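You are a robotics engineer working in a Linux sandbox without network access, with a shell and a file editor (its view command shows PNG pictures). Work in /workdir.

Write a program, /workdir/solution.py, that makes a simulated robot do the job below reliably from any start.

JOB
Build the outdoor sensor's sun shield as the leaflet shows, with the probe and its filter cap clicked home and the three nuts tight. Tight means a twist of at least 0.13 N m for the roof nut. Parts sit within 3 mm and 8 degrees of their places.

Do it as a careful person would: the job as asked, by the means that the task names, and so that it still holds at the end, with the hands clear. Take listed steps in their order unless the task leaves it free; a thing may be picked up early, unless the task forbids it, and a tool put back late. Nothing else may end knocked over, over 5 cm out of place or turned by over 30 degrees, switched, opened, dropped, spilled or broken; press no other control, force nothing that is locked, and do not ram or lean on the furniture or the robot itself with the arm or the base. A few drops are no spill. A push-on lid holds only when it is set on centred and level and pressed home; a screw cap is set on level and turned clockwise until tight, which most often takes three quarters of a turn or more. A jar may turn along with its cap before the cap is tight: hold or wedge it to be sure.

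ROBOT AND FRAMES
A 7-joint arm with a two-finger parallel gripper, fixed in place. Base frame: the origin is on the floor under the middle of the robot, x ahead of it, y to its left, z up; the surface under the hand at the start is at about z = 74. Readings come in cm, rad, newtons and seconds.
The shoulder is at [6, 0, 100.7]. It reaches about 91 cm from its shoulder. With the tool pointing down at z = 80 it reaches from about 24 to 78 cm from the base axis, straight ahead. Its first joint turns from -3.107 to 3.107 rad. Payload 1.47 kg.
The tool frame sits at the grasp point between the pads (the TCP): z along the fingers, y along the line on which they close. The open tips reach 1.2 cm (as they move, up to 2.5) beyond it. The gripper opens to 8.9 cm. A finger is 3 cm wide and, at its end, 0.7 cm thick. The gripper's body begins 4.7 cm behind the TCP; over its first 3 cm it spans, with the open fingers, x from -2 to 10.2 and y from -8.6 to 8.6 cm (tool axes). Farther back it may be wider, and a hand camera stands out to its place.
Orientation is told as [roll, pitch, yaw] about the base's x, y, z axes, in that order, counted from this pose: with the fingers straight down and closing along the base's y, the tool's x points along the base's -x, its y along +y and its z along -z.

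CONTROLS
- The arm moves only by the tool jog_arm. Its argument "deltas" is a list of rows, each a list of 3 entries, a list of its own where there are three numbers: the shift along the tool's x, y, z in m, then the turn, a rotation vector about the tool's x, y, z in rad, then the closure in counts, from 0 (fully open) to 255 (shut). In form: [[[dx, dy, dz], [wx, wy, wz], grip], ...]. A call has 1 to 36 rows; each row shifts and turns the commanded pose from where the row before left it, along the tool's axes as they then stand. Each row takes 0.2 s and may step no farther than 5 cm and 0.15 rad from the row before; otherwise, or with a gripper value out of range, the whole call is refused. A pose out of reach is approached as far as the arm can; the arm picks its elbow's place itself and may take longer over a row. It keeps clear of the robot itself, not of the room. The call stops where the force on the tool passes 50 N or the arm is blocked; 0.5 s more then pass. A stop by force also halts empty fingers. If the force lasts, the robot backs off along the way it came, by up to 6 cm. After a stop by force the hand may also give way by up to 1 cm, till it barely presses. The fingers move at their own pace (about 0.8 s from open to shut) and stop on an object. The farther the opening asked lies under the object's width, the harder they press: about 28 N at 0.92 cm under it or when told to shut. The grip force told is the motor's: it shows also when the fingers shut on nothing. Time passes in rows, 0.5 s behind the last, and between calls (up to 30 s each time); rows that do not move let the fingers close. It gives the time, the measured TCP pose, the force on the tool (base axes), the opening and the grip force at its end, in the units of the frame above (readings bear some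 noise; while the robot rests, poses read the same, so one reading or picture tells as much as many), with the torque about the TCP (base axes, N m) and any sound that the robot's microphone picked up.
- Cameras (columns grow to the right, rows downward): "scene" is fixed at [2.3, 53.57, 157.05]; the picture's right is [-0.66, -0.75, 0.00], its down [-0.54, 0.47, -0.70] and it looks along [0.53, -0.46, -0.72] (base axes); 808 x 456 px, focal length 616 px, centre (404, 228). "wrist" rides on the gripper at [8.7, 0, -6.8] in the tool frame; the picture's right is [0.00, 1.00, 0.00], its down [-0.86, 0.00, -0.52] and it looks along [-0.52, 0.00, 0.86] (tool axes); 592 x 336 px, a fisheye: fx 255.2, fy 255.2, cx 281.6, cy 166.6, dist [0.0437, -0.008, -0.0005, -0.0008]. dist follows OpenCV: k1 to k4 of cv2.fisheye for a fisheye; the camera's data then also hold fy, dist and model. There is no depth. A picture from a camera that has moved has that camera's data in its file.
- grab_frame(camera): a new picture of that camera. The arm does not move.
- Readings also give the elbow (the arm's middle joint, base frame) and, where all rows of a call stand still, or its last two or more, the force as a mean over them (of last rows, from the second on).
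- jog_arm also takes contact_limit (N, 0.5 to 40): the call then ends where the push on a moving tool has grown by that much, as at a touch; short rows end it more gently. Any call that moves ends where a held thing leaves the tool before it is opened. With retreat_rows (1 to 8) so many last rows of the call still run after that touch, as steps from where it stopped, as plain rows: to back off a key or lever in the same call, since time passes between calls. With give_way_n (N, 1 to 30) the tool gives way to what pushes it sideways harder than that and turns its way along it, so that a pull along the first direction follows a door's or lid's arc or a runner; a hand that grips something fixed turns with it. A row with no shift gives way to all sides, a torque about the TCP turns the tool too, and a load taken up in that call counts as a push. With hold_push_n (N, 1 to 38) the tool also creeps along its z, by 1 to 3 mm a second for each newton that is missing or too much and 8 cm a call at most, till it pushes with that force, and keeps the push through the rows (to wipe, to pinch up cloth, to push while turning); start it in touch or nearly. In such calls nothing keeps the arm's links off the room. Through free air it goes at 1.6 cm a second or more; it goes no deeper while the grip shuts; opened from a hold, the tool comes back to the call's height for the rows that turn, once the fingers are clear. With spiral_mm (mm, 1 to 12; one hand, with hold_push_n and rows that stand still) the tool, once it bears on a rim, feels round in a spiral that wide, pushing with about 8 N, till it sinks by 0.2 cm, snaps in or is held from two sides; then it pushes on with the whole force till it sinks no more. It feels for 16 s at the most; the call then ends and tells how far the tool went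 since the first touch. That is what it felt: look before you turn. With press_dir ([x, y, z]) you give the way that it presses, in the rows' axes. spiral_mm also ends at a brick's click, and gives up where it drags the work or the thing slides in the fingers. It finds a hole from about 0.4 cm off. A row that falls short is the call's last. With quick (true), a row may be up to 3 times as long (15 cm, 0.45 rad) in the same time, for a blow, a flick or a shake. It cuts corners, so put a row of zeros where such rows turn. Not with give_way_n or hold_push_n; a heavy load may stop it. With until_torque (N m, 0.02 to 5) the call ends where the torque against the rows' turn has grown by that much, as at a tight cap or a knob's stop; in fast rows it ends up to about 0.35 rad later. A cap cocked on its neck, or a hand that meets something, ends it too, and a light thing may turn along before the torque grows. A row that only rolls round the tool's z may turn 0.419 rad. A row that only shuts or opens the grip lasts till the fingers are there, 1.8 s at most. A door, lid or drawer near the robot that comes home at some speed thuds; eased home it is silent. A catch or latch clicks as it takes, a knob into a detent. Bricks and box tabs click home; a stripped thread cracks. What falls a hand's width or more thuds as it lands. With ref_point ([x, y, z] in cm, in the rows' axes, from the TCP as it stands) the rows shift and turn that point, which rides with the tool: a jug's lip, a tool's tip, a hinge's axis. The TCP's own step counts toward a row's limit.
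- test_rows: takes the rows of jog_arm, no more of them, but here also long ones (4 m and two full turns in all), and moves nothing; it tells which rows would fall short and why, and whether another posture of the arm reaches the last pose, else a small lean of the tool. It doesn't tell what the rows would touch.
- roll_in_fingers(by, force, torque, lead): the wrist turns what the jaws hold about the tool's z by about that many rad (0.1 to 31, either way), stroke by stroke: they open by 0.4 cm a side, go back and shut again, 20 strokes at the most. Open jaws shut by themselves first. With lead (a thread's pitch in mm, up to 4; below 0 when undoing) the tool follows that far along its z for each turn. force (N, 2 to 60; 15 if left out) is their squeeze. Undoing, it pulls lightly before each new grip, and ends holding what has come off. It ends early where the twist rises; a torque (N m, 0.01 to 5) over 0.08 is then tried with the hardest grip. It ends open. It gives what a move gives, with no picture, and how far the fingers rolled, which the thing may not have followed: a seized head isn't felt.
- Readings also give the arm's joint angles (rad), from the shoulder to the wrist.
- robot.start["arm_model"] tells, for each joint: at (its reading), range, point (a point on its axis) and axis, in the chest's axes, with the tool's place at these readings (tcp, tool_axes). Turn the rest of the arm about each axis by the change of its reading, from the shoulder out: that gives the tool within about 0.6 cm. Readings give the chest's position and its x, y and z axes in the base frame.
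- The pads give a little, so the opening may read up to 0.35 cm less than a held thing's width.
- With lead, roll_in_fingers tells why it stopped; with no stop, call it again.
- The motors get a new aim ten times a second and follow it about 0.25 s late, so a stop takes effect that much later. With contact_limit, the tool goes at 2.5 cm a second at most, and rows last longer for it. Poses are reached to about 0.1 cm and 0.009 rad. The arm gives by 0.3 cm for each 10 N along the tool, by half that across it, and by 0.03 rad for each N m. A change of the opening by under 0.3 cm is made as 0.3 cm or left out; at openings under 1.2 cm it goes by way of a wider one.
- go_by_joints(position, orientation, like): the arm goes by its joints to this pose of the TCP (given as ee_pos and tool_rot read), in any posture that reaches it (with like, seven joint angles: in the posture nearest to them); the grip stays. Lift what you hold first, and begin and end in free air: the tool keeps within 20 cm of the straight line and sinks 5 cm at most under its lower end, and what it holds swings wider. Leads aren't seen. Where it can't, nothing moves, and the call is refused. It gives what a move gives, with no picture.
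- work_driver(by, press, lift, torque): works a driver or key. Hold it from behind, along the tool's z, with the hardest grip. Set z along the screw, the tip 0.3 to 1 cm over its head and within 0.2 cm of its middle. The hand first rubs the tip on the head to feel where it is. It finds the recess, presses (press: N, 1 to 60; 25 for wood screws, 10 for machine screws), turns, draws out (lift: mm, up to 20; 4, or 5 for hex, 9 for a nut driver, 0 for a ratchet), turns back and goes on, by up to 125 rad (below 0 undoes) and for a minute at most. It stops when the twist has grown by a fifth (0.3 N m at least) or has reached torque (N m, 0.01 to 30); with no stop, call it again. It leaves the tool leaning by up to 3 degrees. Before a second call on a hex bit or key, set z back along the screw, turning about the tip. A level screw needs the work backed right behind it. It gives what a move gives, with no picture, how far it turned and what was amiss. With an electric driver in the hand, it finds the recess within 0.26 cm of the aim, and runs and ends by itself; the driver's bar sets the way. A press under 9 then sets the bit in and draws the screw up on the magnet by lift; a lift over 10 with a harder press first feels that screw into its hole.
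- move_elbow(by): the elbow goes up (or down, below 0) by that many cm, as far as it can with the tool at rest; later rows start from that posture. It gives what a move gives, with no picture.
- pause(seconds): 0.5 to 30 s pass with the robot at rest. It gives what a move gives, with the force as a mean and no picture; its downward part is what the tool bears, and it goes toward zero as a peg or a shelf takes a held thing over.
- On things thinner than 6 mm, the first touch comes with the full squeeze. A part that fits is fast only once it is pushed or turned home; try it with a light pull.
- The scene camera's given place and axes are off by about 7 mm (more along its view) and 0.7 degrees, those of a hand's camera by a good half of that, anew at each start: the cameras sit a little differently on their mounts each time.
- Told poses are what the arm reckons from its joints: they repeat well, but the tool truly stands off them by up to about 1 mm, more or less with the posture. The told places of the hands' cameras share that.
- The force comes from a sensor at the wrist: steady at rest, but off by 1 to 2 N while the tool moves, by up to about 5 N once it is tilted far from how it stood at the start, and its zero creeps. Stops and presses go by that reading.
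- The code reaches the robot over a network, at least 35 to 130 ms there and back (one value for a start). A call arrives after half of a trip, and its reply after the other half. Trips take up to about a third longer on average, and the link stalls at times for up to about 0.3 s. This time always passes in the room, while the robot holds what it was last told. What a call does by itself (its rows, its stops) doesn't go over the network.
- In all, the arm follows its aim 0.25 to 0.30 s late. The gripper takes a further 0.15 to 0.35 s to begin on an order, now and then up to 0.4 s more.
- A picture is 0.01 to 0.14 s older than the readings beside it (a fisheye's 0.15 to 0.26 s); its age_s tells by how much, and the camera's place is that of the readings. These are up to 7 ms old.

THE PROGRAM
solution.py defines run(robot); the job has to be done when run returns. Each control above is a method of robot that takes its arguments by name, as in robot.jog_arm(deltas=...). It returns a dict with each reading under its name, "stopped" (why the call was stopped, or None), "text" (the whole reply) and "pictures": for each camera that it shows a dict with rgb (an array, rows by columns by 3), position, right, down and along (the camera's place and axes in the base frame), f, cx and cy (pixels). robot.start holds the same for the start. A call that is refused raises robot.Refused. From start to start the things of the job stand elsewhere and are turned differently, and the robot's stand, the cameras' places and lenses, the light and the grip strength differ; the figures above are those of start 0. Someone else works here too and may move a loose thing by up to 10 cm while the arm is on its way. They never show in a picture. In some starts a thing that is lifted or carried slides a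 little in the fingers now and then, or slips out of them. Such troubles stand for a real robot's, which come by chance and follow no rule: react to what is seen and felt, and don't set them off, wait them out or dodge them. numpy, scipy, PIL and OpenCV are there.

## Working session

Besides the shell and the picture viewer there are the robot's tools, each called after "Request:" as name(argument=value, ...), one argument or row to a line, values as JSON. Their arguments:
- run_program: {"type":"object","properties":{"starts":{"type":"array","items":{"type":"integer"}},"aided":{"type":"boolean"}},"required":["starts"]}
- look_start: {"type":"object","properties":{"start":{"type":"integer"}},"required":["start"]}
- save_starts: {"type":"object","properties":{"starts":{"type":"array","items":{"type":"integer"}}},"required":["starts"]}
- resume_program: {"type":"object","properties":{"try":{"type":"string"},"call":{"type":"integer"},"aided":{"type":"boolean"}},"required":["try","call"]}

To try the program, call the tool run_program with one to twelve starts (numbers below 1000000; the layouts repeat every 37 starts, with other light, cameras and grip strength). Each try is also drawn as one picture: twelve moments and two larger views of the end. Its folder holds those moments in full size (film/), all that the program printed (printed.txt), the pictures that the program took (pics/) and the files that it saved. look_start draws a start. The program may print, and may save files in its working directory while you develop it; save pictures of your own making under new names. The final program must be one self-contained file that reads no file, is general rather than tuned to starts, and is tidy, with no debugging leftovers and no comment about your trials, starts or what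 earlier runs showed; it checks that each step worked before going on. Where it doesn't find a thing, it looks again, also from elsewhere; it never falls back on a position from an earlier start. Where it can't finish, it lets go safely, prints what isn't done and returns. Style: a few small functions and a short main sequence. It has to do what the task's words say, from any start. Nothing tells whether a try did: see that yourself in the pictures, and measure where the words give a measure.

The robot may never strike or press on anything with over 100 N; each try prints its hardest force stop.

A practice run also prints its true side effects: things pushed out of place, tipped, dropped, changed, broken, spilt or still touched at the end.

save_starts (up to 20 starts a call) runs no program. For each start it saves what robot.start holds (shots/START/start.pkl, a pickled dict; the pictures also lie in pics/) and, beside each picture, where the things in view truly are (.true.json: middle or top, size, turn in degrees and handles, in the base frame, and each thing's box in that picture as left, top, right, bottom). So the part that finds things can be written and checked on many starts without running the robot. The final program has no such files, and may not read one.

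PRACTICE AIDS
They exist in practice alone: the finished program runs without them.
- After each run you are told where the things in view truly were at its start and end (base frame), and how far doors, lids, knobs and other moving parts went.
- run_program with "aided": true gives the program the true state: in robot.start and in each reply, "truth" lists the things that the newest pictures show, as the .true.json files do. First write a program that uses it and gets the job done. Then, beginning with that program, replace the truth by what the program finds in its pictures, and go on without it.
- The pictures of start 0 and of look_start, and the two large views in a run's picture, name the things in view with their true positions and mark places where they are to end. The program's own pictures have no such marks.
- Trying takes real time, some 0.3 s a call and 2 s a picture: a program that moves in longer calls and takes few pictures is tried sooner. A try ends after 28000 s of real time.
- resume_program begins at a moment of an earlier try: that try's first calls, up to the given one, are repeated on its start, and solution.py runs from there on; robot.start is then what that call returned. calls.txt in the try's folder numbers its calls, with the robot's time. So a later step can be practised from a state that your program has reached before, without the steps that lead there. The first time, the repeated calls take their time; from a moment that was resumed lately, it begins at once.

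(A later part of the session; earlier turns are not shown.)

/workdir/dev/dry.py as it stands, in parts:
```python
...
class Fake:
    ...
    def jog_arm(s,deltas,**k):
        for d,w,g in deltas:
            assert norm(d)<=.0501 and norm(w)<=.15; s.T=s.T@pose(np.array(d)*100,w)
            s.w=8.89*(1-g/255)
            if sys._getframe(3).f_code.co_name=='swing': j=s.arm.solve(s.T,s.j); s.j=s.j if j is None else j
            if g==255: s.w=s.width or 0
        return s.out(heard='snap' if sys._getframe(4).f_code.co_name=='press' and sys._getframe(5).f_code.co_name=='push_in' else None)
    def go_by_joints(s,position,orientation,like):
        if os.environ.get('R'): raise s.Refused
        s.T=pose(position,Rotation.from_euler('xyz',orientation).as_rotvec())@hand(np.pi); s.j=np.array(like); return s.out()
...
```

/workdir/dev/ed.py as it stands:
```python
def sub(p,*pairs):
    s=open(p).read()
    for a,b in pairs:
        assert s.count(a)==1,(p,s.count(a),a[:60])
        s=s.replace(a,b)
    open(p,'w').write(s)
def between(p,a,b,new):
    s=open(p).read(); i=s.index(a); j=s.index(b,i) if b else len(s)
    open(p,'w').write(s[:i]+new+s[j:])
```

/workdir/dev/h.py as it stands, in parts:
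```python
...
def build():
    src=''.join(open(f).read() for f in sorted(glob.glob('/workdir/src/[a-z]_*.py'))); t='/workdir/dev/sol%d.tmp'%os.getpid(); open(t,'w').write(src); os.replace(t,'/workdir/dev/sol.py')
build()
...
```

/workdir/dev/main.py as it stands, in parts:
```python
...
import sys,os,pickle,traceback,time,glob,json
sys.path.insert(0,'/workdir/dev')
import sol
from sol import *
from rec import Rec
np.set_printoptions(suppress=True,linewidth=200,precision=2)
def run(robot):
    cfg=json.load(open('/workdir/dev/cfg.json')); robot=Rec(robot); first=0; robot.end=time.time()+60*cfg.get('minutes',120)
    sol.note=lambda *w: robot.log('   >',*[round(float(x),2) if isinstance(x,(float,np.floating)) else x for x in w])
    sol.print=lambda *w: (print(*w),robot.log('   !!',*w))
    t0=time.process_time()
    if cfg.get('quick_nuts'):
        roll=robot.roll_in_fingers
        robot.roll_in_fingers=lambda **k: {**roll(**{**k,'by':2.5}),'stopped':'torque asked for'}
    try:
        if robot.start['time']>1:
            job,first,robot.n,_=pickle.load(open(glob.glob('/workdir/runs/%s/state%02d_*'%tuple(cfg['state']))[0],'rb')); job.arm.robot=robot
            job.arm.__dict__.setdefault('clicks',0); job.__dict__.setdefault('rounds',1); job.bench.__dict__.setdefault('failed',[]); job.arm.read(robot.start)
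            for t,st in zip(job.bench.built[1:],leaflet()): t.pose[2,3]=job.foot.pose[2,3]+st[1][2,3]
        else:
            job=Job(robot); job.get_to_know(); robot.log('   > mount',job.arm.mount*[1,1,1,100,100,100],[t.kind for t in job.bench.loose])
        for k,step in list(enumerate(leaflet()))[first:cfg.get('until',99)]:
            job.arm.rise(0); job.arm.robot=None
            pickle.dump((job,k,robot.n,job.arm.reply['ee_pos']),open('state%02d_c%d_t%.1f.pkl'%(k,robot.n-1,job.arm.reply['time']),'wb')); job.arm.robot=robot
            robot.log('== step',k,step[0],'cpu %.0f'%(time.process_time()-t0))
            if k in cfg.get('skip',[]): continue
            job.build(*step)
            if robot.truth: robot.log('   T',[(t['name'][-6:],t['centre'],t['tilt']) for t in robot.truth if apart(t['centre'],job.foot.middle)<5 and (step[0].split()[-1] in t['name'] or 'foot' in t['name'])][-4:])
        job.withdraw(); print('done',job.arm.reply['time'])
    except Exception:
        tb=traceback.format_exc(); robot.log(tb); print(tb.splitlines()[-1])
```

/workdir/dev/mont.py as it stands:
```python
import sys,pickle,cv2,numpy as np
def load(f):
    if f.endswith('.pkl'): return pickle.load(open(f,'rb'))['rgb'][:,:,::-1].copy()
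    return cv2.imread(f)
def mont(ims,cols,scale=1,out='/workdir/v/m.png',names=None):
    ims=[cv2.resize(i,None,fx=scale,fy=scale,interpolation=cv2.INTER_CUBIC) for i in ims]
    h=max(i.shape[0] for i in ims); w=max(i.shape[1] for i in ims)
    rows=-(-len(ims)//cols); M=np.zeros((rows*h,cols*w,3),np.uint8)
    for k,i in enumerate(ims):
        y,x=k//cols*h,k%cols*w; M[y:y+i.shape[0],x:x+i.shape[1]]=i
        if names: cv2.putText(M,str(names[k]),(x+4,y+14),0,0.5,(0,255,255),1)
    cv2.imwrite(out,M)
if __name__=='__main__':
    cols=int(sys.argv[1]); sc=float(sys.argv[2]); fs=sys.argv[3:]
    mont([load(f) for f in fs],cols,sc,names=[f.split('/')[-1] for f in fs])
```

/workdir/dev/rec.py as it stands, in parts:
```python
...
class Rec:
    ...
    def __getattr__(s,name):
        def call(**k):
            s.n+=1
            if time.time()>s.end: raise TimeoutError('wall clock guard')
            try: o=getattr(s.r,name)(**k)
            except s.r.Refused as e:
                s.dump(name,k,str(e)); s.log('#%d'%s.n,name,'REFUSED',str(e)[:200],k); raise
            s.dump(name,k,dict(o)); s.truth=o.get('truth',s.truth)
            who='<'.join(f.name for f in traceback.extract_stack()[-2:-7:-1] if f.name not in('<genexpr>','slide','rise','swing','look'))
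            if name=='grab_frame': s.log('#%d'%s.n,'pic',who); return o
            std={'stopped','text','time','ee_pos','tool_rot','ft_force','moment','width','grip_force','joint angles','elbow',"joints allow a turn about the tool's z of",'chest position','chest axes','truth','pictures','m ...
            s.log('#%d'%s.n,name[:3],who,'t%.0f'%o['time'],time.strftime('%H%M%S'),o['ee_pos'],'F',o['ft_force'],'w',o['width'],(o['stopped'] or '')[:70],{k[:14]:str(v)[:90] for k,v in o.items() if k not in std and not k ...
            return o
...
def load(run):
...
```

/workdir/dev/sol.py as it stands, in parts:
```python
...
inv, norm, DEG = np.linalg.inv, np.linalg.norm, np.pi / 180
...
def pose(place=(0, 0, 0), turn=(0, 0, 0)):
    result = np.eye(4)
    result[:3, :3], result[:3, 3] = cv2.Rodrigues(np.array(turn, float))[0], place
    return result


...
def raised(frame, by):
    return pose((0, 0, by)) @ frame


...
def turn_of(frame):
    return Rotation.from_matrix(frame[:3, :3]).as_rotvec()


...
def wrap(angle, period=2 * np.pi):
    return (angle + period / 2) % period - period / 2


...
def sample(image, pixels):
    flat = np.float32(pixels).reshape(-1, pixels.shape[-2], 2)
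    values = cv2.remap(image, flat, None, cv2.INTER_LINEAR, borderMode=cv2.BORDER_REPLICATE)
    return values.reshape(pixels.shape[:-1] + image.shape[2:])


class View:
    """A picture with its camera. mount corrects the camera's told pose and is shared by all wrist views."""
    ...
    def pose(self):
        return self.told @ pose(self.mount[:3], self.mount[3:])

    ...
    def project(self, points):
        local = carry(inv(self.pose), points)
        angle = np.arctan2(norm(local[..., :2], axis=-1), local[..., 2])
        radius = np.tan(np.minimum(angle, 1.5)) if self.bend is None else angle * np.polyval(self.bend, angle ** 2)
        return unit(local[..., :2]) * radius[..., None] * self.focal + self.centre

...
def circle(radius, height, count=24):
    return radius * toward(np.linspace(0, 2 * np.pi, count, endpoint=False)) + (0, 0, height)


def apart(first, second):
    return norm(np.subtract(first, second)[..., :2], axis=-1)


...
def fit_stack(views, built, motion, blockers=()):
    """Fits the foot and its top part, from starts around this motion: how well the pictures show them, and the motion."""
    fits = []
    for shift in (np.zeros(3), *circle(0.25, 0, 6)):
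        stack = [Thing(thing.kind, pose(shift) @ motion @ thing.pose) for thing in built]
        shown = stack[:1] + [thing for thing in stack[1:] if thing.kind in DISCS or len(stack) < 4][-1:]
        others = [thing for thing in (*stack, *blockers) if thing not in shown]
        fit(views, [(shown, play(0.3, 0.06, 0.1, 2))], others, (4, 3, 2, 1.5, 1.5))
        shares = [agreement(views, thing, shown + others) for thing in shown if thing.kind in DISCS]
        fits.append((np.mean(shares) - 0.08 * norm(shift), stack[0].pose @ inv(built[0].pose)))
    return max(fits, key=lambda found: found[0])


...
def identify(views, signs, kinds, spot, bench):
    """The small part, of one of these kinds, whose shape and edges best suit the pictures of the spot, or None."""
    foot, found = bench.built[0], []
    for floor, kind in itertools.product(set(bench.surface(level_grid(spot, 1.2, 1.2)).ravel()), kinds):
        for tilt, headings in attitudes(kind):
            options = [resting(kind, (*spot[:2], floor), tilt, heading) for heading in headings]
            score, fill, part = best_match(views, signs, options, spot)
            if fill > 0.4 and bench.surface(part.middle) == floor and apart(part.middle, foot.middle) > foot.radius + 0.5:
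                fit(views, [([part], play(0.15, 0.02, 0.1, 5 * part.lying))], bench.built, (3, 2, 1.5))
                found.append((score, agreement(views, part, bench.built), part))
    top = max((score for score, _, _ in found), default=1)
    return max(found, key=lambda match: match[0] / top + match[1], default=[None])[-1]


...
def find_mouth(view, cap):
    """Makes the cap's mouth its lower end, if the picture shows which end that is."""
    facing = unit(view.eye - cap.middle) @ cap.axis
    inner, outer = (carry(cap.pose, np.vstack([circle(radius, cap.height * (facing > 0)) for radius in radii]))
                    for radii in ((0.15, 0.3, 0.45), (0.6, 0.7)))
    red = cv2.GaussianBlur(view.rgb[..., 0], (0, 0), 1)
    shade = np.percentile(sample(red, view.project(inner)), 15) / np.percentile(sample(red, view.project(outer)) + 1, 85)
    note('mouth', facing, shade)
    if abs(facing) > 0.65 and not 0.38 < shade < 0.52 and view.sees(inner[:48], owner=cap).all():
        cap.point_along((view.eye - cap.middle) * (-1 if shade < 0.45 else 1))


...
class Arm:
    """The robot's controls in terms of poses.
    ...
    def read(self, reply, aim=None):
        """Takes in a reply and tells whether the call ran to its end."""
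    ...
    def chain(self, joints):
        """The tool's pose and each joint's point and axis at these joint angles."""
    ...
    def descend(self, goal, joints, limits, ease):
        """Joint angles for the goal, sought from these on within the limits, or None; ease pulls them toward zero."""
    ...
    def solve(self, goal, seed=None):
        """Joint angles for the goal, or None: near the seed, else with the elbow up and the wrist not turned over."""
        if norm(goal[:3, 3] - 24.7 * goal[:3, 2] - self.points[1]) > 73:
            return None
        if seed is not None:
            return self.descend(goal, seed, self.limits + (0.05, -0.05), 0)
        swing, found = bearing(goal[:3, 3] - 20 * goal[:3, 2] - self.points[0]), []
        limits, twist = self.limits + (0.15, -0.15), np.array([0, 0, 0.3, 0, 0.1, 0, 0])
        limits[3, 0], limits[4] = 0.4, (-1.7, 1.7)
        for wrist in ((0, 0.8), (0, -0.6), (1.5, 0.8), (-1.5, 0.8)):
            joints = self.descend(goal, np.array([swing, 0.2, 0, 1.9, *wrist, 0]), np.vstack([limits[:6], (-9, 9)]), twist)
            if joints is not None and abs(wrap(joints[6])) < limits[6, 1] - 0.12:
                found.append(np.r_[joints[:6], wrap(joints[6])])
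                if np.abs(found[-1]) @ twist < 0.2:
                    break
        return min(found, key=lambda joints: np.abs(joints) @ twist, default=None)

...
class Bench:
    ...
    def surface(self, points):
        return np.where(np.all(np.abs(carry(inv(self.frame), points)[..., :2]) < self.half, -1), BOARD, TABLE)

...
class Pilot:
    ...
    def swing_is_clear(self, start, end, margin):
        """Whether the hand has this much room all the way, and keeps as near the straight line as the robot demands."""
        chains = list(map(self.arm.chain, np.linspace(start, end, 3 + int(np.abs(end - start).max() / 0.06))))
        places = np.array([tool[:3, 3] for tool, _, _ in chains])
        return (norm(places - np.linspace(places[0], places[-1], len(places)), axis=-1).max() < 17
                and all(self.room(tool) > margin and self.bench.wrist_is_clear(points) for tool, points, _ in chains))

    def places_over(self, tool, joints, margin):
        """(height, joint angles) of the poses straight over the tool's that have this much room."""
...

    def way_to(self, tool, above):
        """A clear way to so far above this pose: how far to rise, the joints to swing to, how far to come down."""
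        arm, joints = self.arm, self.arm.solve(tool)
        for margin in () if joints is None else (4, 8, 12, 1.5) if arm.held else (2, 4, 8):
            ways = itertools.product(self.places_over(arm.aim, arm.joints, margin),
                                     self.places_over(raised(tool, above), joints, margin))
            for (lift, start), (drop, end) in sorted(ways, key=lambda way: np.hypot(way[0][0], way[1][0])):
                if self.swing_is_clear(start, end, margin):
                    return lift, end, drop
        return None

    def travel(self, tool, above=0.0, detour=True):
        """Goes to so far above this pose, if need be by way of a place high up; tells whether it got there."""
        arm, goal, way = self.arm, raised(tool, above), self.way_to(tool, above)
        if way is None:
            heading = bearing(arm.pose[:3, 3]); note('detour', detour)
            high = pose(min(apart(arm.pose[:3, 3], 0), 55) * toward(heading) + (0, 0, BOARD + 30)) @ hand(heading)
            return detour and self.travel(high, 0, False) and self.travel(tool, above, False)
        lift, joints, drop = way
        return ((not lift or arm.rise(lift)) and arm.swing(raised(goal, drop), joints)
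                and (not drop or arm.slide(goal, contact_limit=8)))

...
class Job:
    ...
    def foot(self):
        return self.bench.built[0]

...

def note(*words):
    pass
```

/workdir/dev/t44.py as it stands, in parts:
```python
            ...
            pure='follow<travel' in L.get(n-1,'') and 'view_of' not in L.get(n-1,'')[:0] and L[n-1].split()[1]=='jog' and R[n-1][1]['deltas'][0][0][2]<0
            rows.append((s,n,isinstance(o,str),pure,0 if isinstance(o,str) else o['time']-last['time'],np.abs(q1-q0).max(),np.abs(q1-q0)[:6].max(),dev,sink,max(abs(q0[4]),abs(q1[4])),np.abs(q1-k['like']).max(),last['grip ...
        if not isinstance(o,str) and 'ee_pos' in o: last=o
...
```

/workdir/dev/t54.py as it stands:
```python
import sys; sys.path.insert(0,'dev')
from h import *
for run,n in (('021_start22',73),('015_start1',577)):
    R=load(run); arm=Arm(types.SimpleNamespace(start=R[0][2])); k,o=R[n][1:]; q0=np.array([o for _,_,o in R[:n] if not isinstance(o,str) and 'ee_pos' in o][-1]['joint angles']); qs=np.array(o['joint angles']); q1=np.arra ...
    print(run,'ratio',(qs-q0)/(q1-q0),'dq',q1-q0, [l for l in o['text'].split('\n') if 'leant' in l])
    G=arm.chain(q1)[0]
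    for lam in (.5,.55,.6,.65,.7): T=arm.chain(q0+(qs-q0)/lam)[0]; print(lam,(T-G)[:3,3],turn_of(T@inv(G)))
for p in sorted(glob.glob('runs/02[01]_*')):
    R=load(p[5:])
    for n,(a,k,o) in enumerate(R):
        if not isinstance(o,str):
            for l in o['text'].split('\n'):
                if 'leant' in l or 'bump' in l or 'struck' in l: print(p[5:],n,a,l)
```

```bash
cd /workdir; sed -i "s/(('021_start22',73),('015_start1',577))/()/" dev/t54.py; python3 dev/t54.py; cat > dev/t55.py <<'E'
import sys; sys.path.insert(0,'dev')
from h import *
R=load('021_start22'); arm=Arm(types.SimpleNamespace(start=R[0][2])); q0=np.array(R[71][2]['joint angles']); q1=np.array(R[73][1]['like']); qs=np.array(R[73][2]['joint angles'])
T0,T1,Ts=(arm.chain(q)[0] for q in (q0,q1,qs))
for s in (.4,.5,.6,.7):
    Rm=pose(turn=turn_of(T1@inv(T0))*s)@T0; print(s,'slerp diff',turn_of(Ts@inv(Rm)),'joint-line diff',turn_of(Ts@inv(arm.chain(q0+(q1-q0)*s)[0])),(Ts-arm.chain(q0+(q1-q0)*s)[0])[:3,3])
print(R[0][2]['arm_model'])
E
python3 dev/t55.py
```

```text
021_start22 73 go_by_joints the wrist leant on something, up to 11 N
0.4 slerp diff [-0.3   -0.285  0.166] joint-line diff [-0.09  -0.028  0.374] [-1.761  7.19  -5.414]
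0.5 slerp diff [-0.308 -0.233  0.105] joint-line diff [-0.088  0.048  0.303] [-2.049  7.416 -5.321]
0.6 slerp diff [-0.316 -0.18   0.044] joint-line diff [-0.103  0.101  0.215] [-1.682  6.938 -4.765]
0.7 slerp diff [-0.323 -0.128 -0.016] joint-line diff [-0.137  0.126  0.116] [-0.569  5.939 -3.74 ]
{'at': [0.917, -0.40335, 0.00436, 2.28429, 0.0007, 1.2596, -2.22128], 'range': [[-3.05433, 3.05433], [-2.02458, 2.05949], [-3.05433, 3.05433], [-0.05236, 3.15905], [-3.05433, 3.05433], [-1.65806, 3.10669], [-3.05433, 3.05433]], 'point': [[6.0, 0.0, 0.0], [6.0, 0.0, 0.0], [-0.99, -9.13, 26.95], [1.93, -5.28, 29.01], [23.09, 22.57, 25.93], [23.09, 22.57, 25.93], [27.71, 28.62, 16.24]], 'axis': [[0.0, 0.0, 1.0], [-0.7938, 0.6082, 0.0], [-0.2387, -0.3115, 0.9198], [-0.7962, 0.605, -0.0017], [0.5765, 0.7579, -0.3053], [-0.7961, 0.6051, -0.0011], [0.0014, 0.0, -1.0]], 'slides': [False, False, False, False, False, False, False], 'tcp': [27.73, 28.62, 1.26], 'tool_axes': [[-1.0, -0.0006, -0.0014], [-0.0006, 1.0, 0.0], [0.0014, 0.0, -1.0]]}
```

```bash
cd /workdir; ls runs/021_start22/film; python3 - <<'E'
import sys; sys.path.insert(0,'dev')
from h import *
R=load('021_start22')
for n in (70,71,73): print(n,R[n][0],{k:v for k,v in R[n][1].items() if k!='deltas'},R[n][2]['joint angles'],R[n][2]['tool_rot'])
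print(cv2.imread(glob.glob('runs/021_start22/film/*')[0]).shape)
E
```

```text
00_0s.png
01_64s.png
02_99s.png
03_143s.png
04_220s.png
05_304s.png
06_420s.png
07_579s.png
08_800s.png
09_940s.png
10_1117s.png
11_1256s.png
70 go_by_joints {'position': [75.53676214238952, -6.370731511088331, 88.43186380074188], 'orientation': [2.220446049250313e-16, 0.34906585039886573, 3.0574522939402486], 'like': [-0.09305454286712456, 0.6245956799901664, 0.0016797622381600485, 1.5289979305796189, 0.0028322566195990153, 0.6387431518447242, -0.009568563063464477]} [-0.117, 0.628, 0.03, 1.518, -0.021, 0.653, 0.0] [0.0, 0.344, 3.061]
71 jog_arm {'contact_limit': 8} [-0.115, 0.67, 0.028, 1.543, -0.021, 0.585, 0.0] [0.0, 0.346, 3.061]
73 go_by_joints {'position': [71.95175300475543, -11.125875871667876, 80.54384691763036], 'orientation': [-2.220446049250313e-16, 0.959931088596881, -2.698586531581287], 'like': [-0.33438384914704644, 0.9897049013705677, -0.23743077679447805, 1.5037421367778203, -1.398561564380815, -0.8599885674611785, 0.8714222097577955]} [-0.211, 0.881, -0.094, 1.557, -1.033, -0.279, 0.485] [0.438, 0.761, -2.564]
(400, 640, 3)
```

```bash
cd /workdir; cp solution.py dev/wrapper.py; cat > solution.py <<'E'
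def run(robot):
    a=robot.go_by_joints(position=[75.54,-6.37,103],orientation=[0,0.349,3.0575],like=[-0.093,0.5,0.0,1.53,0.0,0.64,0])
    import numpy as np
    d=np.array([-np.cos(.349),0,np.sin(.349)])
    for z in (85.46,):
        a=robot.go_by_joints(position=[75.55,-6.38,z],orientation=[0,0.349,3.0575],like=[-0.115,0.67,0.028,1.543,-0.021,0.585,0.0])
    print(a['time'],a['joint angles'],a['stopped'])
    a=robot.go_by_joints(position=[71.9518,-11.1259,80.5438],orientation=[0,0.95993,-2.69859],like=[-0.3344,0.9897,-0.2374,1.5037,-1.3986,-0.86,0.8714])
    print(a['time'],a['joint angles'],a['ee_pos'],a['stopped'])
E
```

```text
(no output)
```

Request:
run_program(
  starts=[22],
  aided=true,
)

```text
start 22: the program ran to its end; ended at 7 s after 3 calls; force stops 0; side effects: none; picture: runs/022_start22/film.png
truly, at the start (base frame, cm): shield foot middle [62.0, -5.0, 82.9], turned -90.0 degrees; louvre ring middle [59.0, 15.0, 76.2], turned -76.0 degrees; louvre ring middle [59.0, 28.7, 76.2], turned -122.0 degrees; louvre ring middle [72.5, 15.0, 76.2], turned -49.0 degrees; louvre ring middle [59.0, -25.0, 76.2], turned -99.0 degrees; louvre ring middle [59.0, -38.7, 76.2], turned -63.0 degrees; louvre ring middle [72.5, 28.7, 76.2], turned -138.0 degrees; shut louvre middle [72.5, -38.7, 76.2], turned -70.0 degrees; roof sleeve middle [49.7, 0.6, 74.6], turned 94.0 degrees; roof sleeve middle [60.5, 5.0, 75.9], turned -90.0 degrees; roof sleeve middle [65.5, 5.0, 75.9], turned -90.0 degrees; shield roof middle [72.5, -25.0, 76.2], turned -107.0 degrees; sensor probe middle [72.0, -15.0, 78.3], turned -90.0 degrees; filter cap middle [80.9, -6.8, 75.8], turned -137.0 degrees; roof nut middle [55.5, -15.0, 76.1], turned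 -90.0 degrees; roof nut middle [51.2, -13.0, 75.1], turned 61.0 degrees
truly, at the end (base frame, cm): shield foot middle [61.9, -5.0, 82.9], turned -88.0 degrees; louvre ring middle [59.0, 15.0, 76.2], turned -76.0 degrees; louvre ring middle [59.0, 28.7, 76.2], turned -122.0 degrees; louvre ring middle [72.5, 15.0, 76.2], turned -49.0 degrees; louvre ring middle [59.0, -25.0, 76.2], turned -99.0 degrees; louvre ring middle [59.0, -38.7, 76.2], turned -63.0 degrees; louvre ring middle [72.5, 28.7, 76.2], turned -138.0 degrees; shut louvre middle [72.5, -38.7, 76.2], turned -70.0 degrees; roof sleeve middle [49.7, 0.6, 74.6], turned 94.0 degrees; roof sleeve middle [60.5, 5.0, 75.9], turned -90.0 degrees; roof sleeve middle [65.5, 5.0, 75.9], turned -90.0 degrees; shield roof middle [72.5, -25.0, 76.2], turned -107.0 degrees; sensor probe middle [72.0, -15.0, 78.3], turned -90.0 degrees; filter cap middle [80.9, -6.8, 75.8], turned -137.0 degrees; roof nut middle [55.5, -15.0, 76.1], turned -90.0 degrees; roof nut middle [51.2, -13.0, 75.1], turned 61.0 degrees
4.6 [-0.112, 0.667, 0.024, 1.55, -0.016, 0.579, -0.002] None
7.1 [-0.339, 0.983, -0.227, 1.517, -1.396, -0.85, 0.859] [71.93, -11.02, 80.52] None
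```

View /workdir/runs/022_start22/film.png

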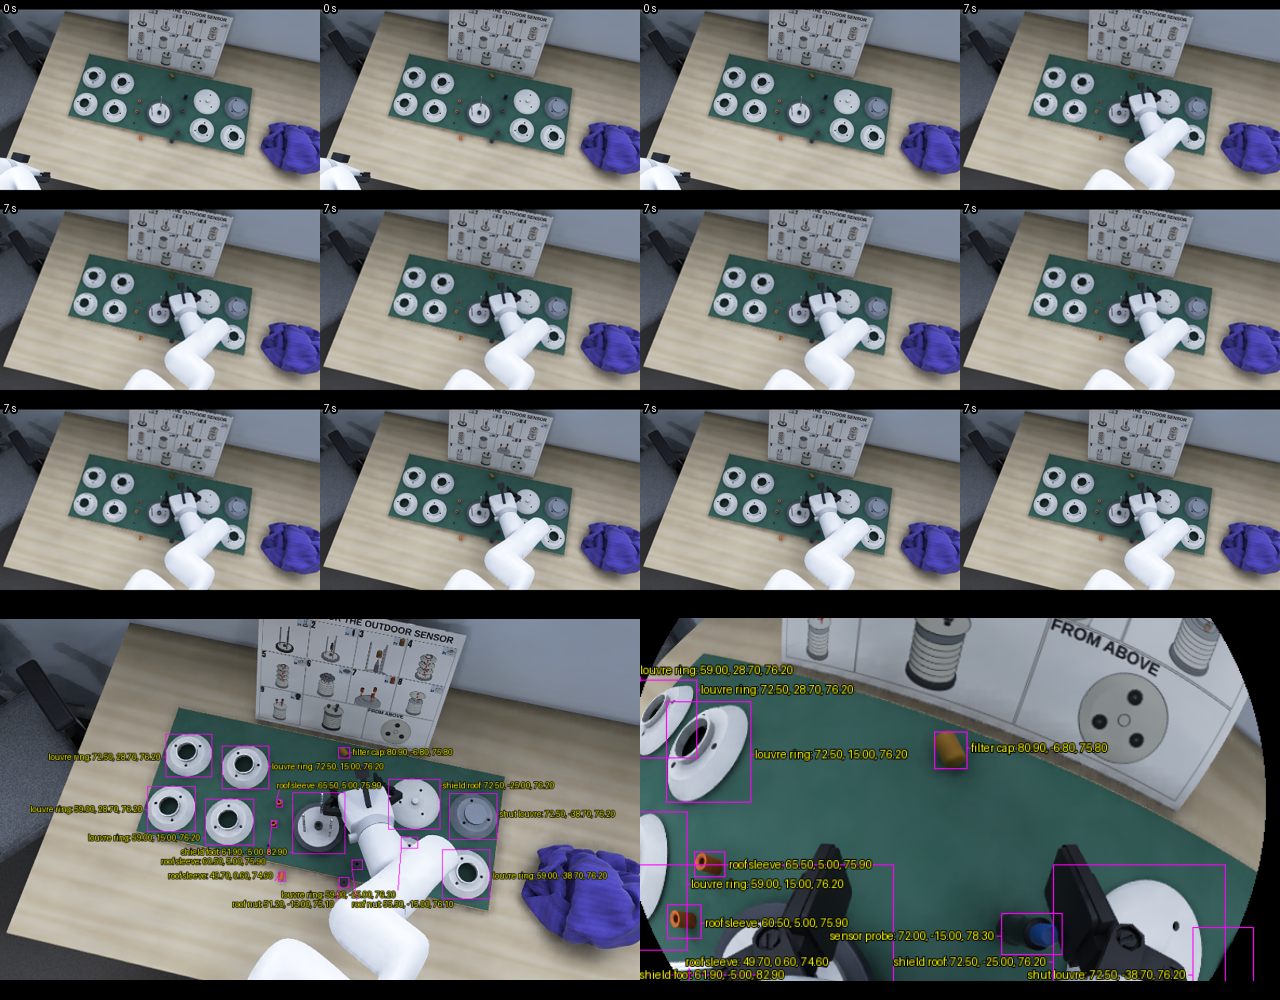

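```bash
cd /workdir; ls runs/022_start22/film
```

```text
00_0s.png
01_0s.png
02_0s.png
03_7s.png
04_7s.png
05_7s.png
06_7s.png
07_7s.png
08_7s.png
09_7s.png
10_7s.png
11_7s.png
```

```bash
cd /workdir; cat > dev/t56.py <<'E'
import sys; sys.path.insert(0,'dev')
from h import *
R=load('021_start22'); arm=Arm(types.SimpleNamespace(start=R[0][2])); q0=np.array(R[71][2]['joint angles']); q1=np.array(R[73][1]['like']); qs=np.array(R[73][2]['joint angles'])
v=View(R[0][2]['pictures']['scene']); print(v.rgb.shape)
ims=[cv2.imread('runs/022_start22/film/%s.png'%n) for n in ('03_7s','04_7s')]; print(ims[0].shape)
k=640/v.rgb.shape[1]; out=[]
for im in ims:
    oy=(400-v.rgb.shape[0]*k)/2
    im=cv2.resize(im,None,fx=3,fy=3,interpolation=cv2.INTER_CUBIC)
    for q,c in [(q,(0,0,255)) for q in np.linspace(q0,q1,11)]+[(qs,(255,0,0))]:
        T,P,A=arm.chain(q)
        for p in (T[:3,3],P[4]): cv2.circle(im,tuple(np.int32((v.project(p)*k+(0,oy))*3)),3,c,-1)
    out.append(im[400:1050,750:1400])
cv2.imwrite('v/m.png',np.hstack(out))
E
python3 dev/t56.py
```

```text
(456, 808, 3)
(400, 640, 3)
```

View /workdir/v/m.png

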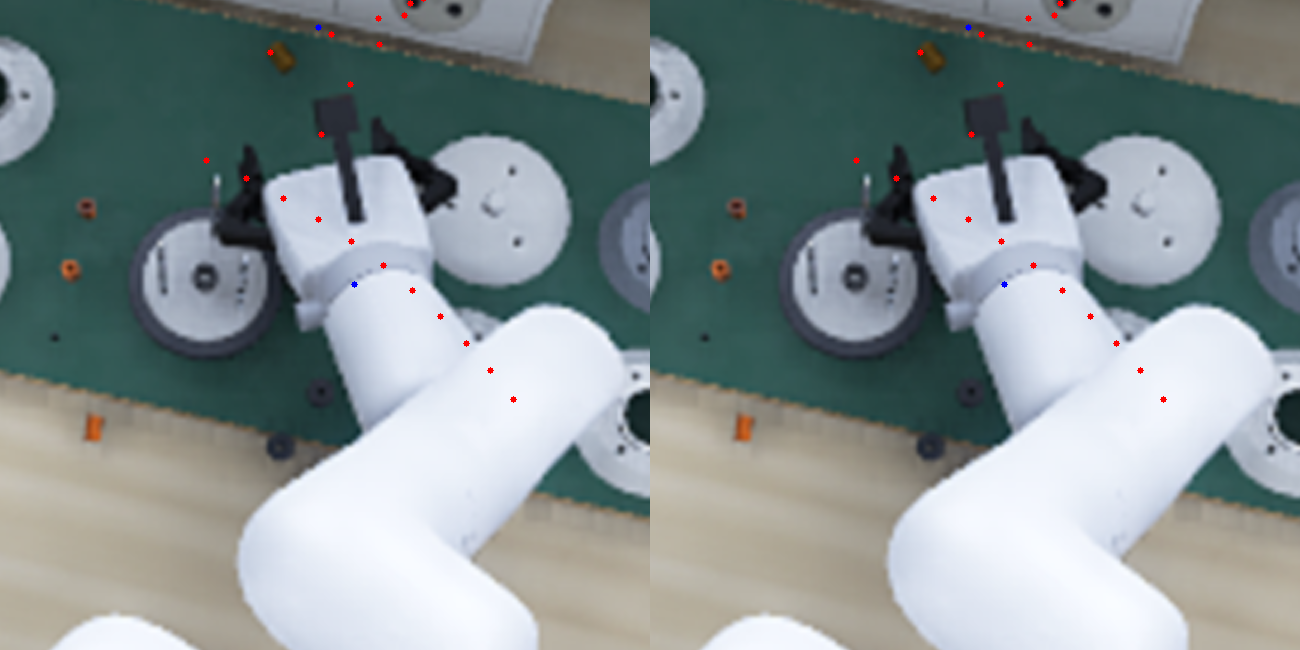

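```bash
cd /workdir; cat > solution.py <<'E'
import numpy as np
def run(robot):
    def go(p,o,q,d):
        c,s=np.cos(d),np.sin(d); x,y=p[0]-6,p[1]
        return robot.go_by_joints(position=[6+c*x-s*y,s*x+c*y,p[2]],orientation=[o[0],o[1],o[2]+d],like=[q[0]+d]+q[1:])
    robot.jog_arm(deltas=[[[0,0,0],[0,0,0],199]])
    for d in (-.09,-.06,-.03,0,.03):
        go([75.54,-6.37,103],[0,0.349,3.0575],[-0.093,0.5,0.0,1.53,0.0,0.64,0],d)
        a=go([75.55,-6.38,85.46],[0,0.349,3.0575],[-0.115,0.67,0.028,1.543,-0.021,0.585,0.0],d); t=a['time']
        a=go([71.9518,-11.1259,80.5438],[0,0.95993,-2.69859],[-0.3344,0.9897,-0.2374,1.5037,-1.3986,-0.86,0.8714],d)
        print(d,round(a['time']-t,1),a['joint angles'],a['ee_pos'],str(a['stopped'])[:50],[l for l in a['text'].split('\n') if 'leant' in l])
        if a['stopped']: return
        robot.jog_arm(deltas=[[[.03*.82,0,-.03*.57],[0,0,0],199]]*7)
E
```

```text
(no output)
```

Request:
run_program(
  starts=[22],
  aided=true,
)

```text
start 22: the program ran to its end; ended at 49 s after 21 calls; force stops 0; side effects: none; picture: runs/023_start22/film.png
truly, at the start (base frame, cm): shield foot middle [62.0, -5.0, 82.9], turned -90.0 degrees; louvre ring middle [59.0, 15.0, 76.2], turned -76.0 degrees; louvre ring middle [59.0, 28.7, 76.2], turned -122.0 degrees; louvre ring middle [72.5, 15.0, 76.2], turned -49.0 degrees; louvre ring middle [59.0, -25.0, 76.2], turned -99.0 degrees; louvre ring middle [59.0, -38.7, 76.2], turned -63.0 degrees; louvre ring middle [72.5, 28.7, 76.2], turned -138.0 degrees; shut louvre middle [72.5, -38.7, 76.2], turned -70.0 degrees; roof sleeve middle [49.7, 0.6, 74.6], turned 94.0 degrees; roof sleeve middle [60.5, 5.0, 75.9], turned -90.0 degrees; roof sleeve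 middle [65.5, 5.0, 75.9], turned -90.0 degrees; shield roof middle [72.5, -25.0, 76.2], turned -107.0 degrees; sensor probe middle [72.0, -15.0, 78.3], turned -90.0 degrees; filter cap middle [80.9, -6.8, 75.8], turned -137.0 degrees; roof nut middle [55.5, -15.0, 76.1], turned -90.0 degrees; roof nut middle [51.2, -13.0, 75.1], turned 61.0 degrees
truly, at the end (base frame, cm): shield foot middle [62.0, -5.0, 82.9], turned -90.0 degrees; louvre ring middle [59.0, 15.0, 76.2], turned -76.0 degrees; louvre ring middle [59.0, 28.7, 76.2], turned -122.0 degrees; louvre ring middle [72.5, 15.0, 76.2], turned -49.0 degrees; louvre ring middle [59.0, -38.7, 76.2], turned -63.0 degrees; louvre ring middle [72.5, 28.7, 76.2], turned -138.0 degrees; shut louvre middle [72.5, -38.7, 76.2], turned -70.0 degrees; roof sleeve middle [49.7, 0.6, 74.6], turned 94.0 degrees; roof sleeve middle [60.5, 5.0, 75.9], turned -90.0 degrees; roof sleeve middle [65.5, 5.0, 75.9], turned -90.0 degrees; shield roof middle [72.5, -25.0, 76.2], turned -107.0 degrees; sensor probe middle [70.6, -15.1, 78.4], turned -84.0 degrees; filter cap middle [80.7, -6.6, 75.8], turned 135.0 degrees; roof nut middle [65.5, -15.0, 76.1], turned -90.0 degrees; sun shield board middle [68.0, -5.0, 75.1], turned -90.0 degrees; sun shield leaflet middle [95.0, -5.0, 87.3], turned -90.0 degrees
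-0.09 2.9 [-0.428, 0.976, -0.209, 1.478, -1.405, -0.846, 0.892] [71.98, -16.38, 82.34] None []
-0.06 2.4 [-0.405, 0.988, -0.223, 1.504, -1.403, -0.855, 0.864] [71.17, -15.07, 80.58] None []
-0.03 2.4 [-0.377, 0.984, -0.218, 1.503, -1.405, -0.85, 0.862] [71.7, -13.19, 80.74] None []
0 2.4 [-0.347, 0.983, -0.218, 1.51, -1.412, -0.846, 0.866] [71.88, -11.12, 80.57] None []
0.03 3.8 [-0.314, 0.99, -0.223, 1.501, -1.41, -0.853, 0.871] [72.22, -9.12, 80.46] None []
```

```bash
cd /workdir; cp dev/wrapper.py solution.py; sed -i "s/last\['grip_force'\]>5,norm(d)))/last['grip_force']>5,norm(d),q0[5],q1[5],abs(q1[4]-q0[4])))/" dev/t44.py; python3 dev/t44.py; python3 - <<'E'
import numpy as np
np.set_printoptions(suppress=True,linewidth=170,precision=2)
A=np.load('/workdir/data/t44.npy'); A=A[A[:,2]==0]; cross=A[:,13]*A[:,14]<0; near=np.minimum(abs(A[:,13]),abs(A[:,14]))<.25
print(len(A),cross.sum(),(near&~cross).sum())
r=A[:,4]-0.95-1.06*A[:,5]; P=A[:,3]>0
for name,m in(('cross',cross),('near',near&~cross),('other',~near&~cross)): print(name,(m&P).sum(),np.percentile(r[m&P],[0,10,50,90,97,100]))
print(np.c_[A[:,[0,1,5,7,11,13,14,15]],r][P&(r>.55)])
E
```

```text
1194 115 14
cross 73 [-0.2  -0.09  0.    0.2   0.99  1.46]
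near 4 [-0.05 -0.03  0.08  0.67  0.82  0.89]
other 387 [-0.21 -0.12  0.01  0.65  0.74  2.18]
[[ 27.    68.     1.71  11.66   0.    -0.49   1.22   0.69   1.04]
 [ 27.   122.     0.54   1.52   1.     1.2    1.36   0.03   0.68]
 [ 27.   169.     0.74   1.29   0.     1.16   1.22   0.08   0.66]
 [ 27.   201.     0.77   2.58   0.     1.17   1.01   0.     0.64]
 [ 27.   238.     0.92   3.12   1.     1.12   1.38   0.02   0.68]
 [ 27.   672.     2.37   1.59   1.     1.68   1.94   0.53   1.03]
 [ 29.   272.     0.96   3.67   1.     1.15   1.24   0.03   0.83]
 [ 29.   430.     2.6   24.67   0.     1.07  -1.19   2.6    0.6 ]
 [ 17.   194.     0.76   1.32   0.     1.09   1.09   0.01   0.75]
 [ 17.   210.     0.63   2.92   1.     1.17   1.35   0.02   0.78]
 [ 17.   240.     0.8    4.24   1.     0.92   1.36   0.01   0.81]
 [ 16.   260.     0.92   2.41   0.     1.15   1.06   0.01   0.67]
 [ 16.   274.     0.9    4.1    1.     0.95   1.36   0.01   0.7 ]
 [ 16.   303.     0.93   4.35   1.     1.25   1.26   0.01   0.66]
 [ 16.   395.     1.29   6.93   1.     1.48   1.26   0.04   0.69]
 [ 16.   461.     0.22   0.54   0.     1.29   1.07   0.01   0.62]
 [ 16.   669.     2.16   5.92   1.    -0.68   0.44   1.34   1.46]
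 [ 33.    45.     2.34  12.33   1.    -0.35   1.49   0.66   0.77]
 [ 33.   233.     0.54   0.99   1.     1.3    1.18   0.03   0.67]
 [ 33.   282.     0.73   1.26   0.     1.15   1.22   0.09   0.78]
 [ 33.   298.     0.68   3.     1.     1.3    1.37   0.01   0.63]
 [ 33.   430.     0.77   3.25   0.     1.19   1.31   0.01   0.73]
 [ 33.   511.     0.35   0.64   0.     1.26   0.97   0.02   0.67]
 [ 33.   678.     0.9    5.59   1.     1.22   1.32   0.14   0.69]
 [ 33.   696.     0.53   2.79   1.     1.1    1.36   0.01   0.69]
 [ 13.   247.     0.83   2.71   0.     1.1    0.98   0.01   0.77]
 [ 13.   276.     0.95   3.24   0.     1.08   1.18   0.04   0.84]
 [ 13.   497.     2.09   5.48   1.     0.45  -0.65   1.47   1.03]
 [ 13.   568.     2.33   1.95   1.     2.06   1.47   0.8    0.58]
 [ 15.    56.     0.26   0.48   1.     1.21   1.     0.     0.68]
 [ 15.   321.     0.47   1.52   1.     1.14   1.23   0.     0.65]
 [ 15.   337.     0.84   1.44   0.     1.08   1.11   0.01   0.66]
 [ 15.   383.     0.82   4.33   1.     0.94   1.35   0.     0.69]
 [ 15.   427.     0.75   3.83   0.     1.11   0.64   0.01   0.66]
 [ 15.   512.     0.77   3.05   1.     0.99   1.34   0.     0.73]
 [ 15.   786.     0.33   0.67   1.     1.53   1.59   0.01   0.8 ]
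 [ 14.    81.     0.32   0.59   1.     0.8    1.     0.01   0.61]
 [ 14.   239.     0.48   1.54   1.     1.15   1.24   0.01   0.64]
 [ 20.   229.     0.95   1.58   0.     1.1    1.13   0.     0.74]
 [ 20.   291.     1.05   2.97   0.     1.08   1.1    0.01   0.74]
 [ 20.   321.     0.93   3.93   0.     1.09   1.26   0.     0.77]
 [ 20.   441.     0.35   0.78   1.     1.09   1.25   0.     0.68]
 [ 20.   639.     0.3    0.63   1.     1.46   1.53   0.02   0.64]
 [ 22.   112.     0.54   1.82   1.     0.91   1.01   0.     0.58]
 [ 22.   175.     0.44   1.46   1.     1.11   1.34   0.02   0.58]
 [ 22.   223.     0.95   1.56   0.     1.16   1.27   0.06   0.65]
 [ 22.   255.     0.98   2.49   0.     1.15   1.07   0.     0.71]
 [ 22.   617.     0.81   1.86   0.     1.83   1.02   0.13   0.59]
 [ 26.   154.     0.49   1.51   1.     1.14   1.24   0.     0.63]
 [ 26.   187.     0.49   1.56   1.     1.1    1.37   0.01   0.73]
 [ 26.   248.     0.82   4.26   1.     0.94   1.36   0.01   0.68]
 [ 26.   295.     0.86   3.47   0.     1.12   1.2    0.02   0.74]
 [ 26.   589.     0.35   0.7    1.     1.53   1.57   0.01   0.68]
 [ 26.   628.     1.29   4.13   1.    -0.98  -0.59   0.89   2.18]
 [ 26.   652.     1.47   4.74   1.     0.21   0.99   1.47   0.89]
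 [ 35.   154.     0.51   1.57   1.     1.09   1.35   0.02   0.61]
 [ 35.   170.     0.85   0.99   0.     1.09   1.     0.     0.65]
 [ 35.   187.     0.5    1.52   1.     1.15   1.24   0.01   0.62]
 [ 35.   203.     0.85   1.47   0.     1.08   1.1    0.01   0.65]
 [ 35.   233.     0.81   2.73   0.     1.09   0.96   0.01   0.69]
 [ 35.   293.     0.83   3.45   0.     1.11   1.2    0.02   0.67]]
```

```bash
cd /workdir; cat > /tmp/e3.py <<'E'
import sys; sys.path.insert(0,'/workdir/dev')
from ed import *
between('src/e_bench.py','    def way_to(self','    def travel(self','''    def way_to(self, tool, above):
        """A clear way to so far above this pose: how far to rise, the joints to swing to, how far to come down.

        Where the wrist passes through its straight position the hand may stray, so it gets more room if it can.
        """
        arm, joints = self.arm, self.arm.solve(tool)
        for margin, stray in () if joints is None else ((4 if arm.held else 2, 7), (1.5, 2)):
            ways = itertools.product(self.places_over(arm.aim, arm.joints, margin),
                                     self.places_over(raised(tool, above), joints, margin))
            for (lift, start), (drop, end) in sorted(ways, key=lambda way: np.hypot(way[0][0], way[1][0])):
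                if self.swing_is_clear(start, end, margin + stray * (start[5] * end[5] < 0.03)):
                    return lift, end, drop
        return None

''')
sub('src/c_find.py',
('"""Fits the foot and its top part, from starts around this motion: how well the pictures show them, and the motion."""','"""Fits the foot and its top part, trying around this motion; gives how well they are seen, and the motion."""'),
("""            if fill > 0.4 and bench.surface(part.middle) == floor and apart(part.middle, foot.middle) > foot.radius + 0.5:""",
"""            if fill > 0.4 and bench.surface(part.middle) == floor and apart(part.middle, foot) > reach:"""),
("    foot, found = bench.built[0], []\n","    foot, reach, found = bench.built[0].middle, bench.built[0].radius + 0.5, []\n"),
("""    shade = np.percentile(sample(red, view.project(inner)), 15) / np.percentile(sample(red, view.project(outer)) + 1, 85)
""","""    middle, rim = (sample(red, view.project(points)) for points in (inner, outer))
    shade = np.percentile(middle, 15) / (np.percentile(rim, 85) + 1)
"""))
sub('src/d_arm.py',("""            joints = self.descend(goal, np.array([swing, 0.2, 0, 1.9, *wrist, 0]), np.vstack([limits[:6], (-9, 9)]), twist)
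            if joints is not None and abs(wrap(joints[6])) < limits[6, 1] - 0.12:""","""            joints = self.descend(goal, np.array([swing, 0.2, 0, 1.9, *wrist, 0]), limits, twist)
            if joints is not None and abs(wrap(joints[6])) < self.limits[6, 1] - 0.27:"""),
("limits[3, 0], limits[4] = 0.4, (-1.7, 1.7)","limits[3, 0], limits[4], limits[6] = 0.4, (-1.7, 1.7), (-9, 9)"))
sub('dev/rec.py',("{k[:14]:str(v)[:90] for k,v in o.items() if k not in std and not k.startswith('stop')} or '')","{k[:14]:str(v)[:90] for k,v in o.items() if k not in std and not k.startswith('stop')} or '',*[l for l in o['text'].split('\\n') if ':' not in l])"))
E
python3 /tmp/e3.py; cat > dev/mk.py <<'E'
"""mk.py final|logged : writes solution.py (self-contained either way)"""
import sys,re,glob,shutil
src=''.join(open(f).read() for f in sorted(glob.glob('/workdir/src/[a-z]_*.py')))
n=1+max(int(p.split('/')[-1][:3]) for p in glob.glob('/workdir/runs/[0-9]*')); open('/workdir/old/sol%03d.py'%n,'w').write(src); open('/workdir/dev/sol.py','w').write(src)
if sys.argv[1]=='final':
    out=src[:src.index('\n\ndef note(')]; out=re.sub(r'; note\(.*','',out); out=re.sub(r'(?m)^ *note\(.*\n','',out); assert 'note(' not in out
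else:
    main=open('/workdir/dev/main.py').read()
    main=main.replace("sys.path.insert(0,'/workdir/dev')\nimport sol\n","import types\nsol=sys.modules['sol']=types.ModuleType('sol'); exec(compile(SRC,'sol.py','exec'),sol.__dict__)\n").replace('from rec import Rec\n',open('/workdir/dev/rec.py').read()+'\n')
    main=main.replace("json.load(open('/workdir/dev/cfg.json'))",sys.argv[2])
    out='SRC=%r\n'%src+main
compile(out,'solution.py','exec'); open('/workdir/solution.py','w').write(out); print('run',n,len(out.split('\n')),'lines, longest',max(map(len,out.split('\n'))))
E
python3 dev/mk.py final; python3 -m pyflakes solution.py 2>&1 | head; timeout 500 python3 dev/dry.py 0 7 16 27 29 35 36 34 14 13 1 23 24 25 > /tmp/d0 2>&1 & timeout 500 python3 dev/dry.py 3 5 15 17 20 22 26 28 30 33 31 32 11 12 > /tmp/d1 2>&1; wait; cat /tmp/d0 /tmp/d1 | sed -E 's/put\[[^]]*\]/p/g; s/.no nut.//' | cut -c1-200 | tr '\n' '|'
```

```text
run 24 1447 lines, longest 120
python3.13: No module named pyflakes
0 412 0 25s p p D1 D0 p |7 435 0 30s p p p p |16 418 0 27s p p D1 p |27 454 0 42s D1 D0 D1 D1 p p p p p |29 420 0 28s p p p |35 414 0 26s p p p D1 |36 400 0 28s p p |34 398 0 27s p p |14 397 0 28s p D1 p |13 417 0 27s p D1 p p D1 |1 363 0 25s |23 377 0 26s p |24 396 0 28s p p |25 398 0 32s p p |3 361 0 21s |5 396 0 26s p p |15 426 0 31s p p p p |17 420 0 28s p D1 p p |20 398 0 25s p D1 p |22 423 0 26s p p p D1 |26 394 0 25s p p D1 |28 415 0 36s p p p |30 418 0 26s p p p |33 398 0 32s p p |31 397 0 26s p D1 p |32 397 0 29s p p |11 397 0 29s p D1 p |12 418 0 33s D1 D1 D0 D1 p p p |
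```

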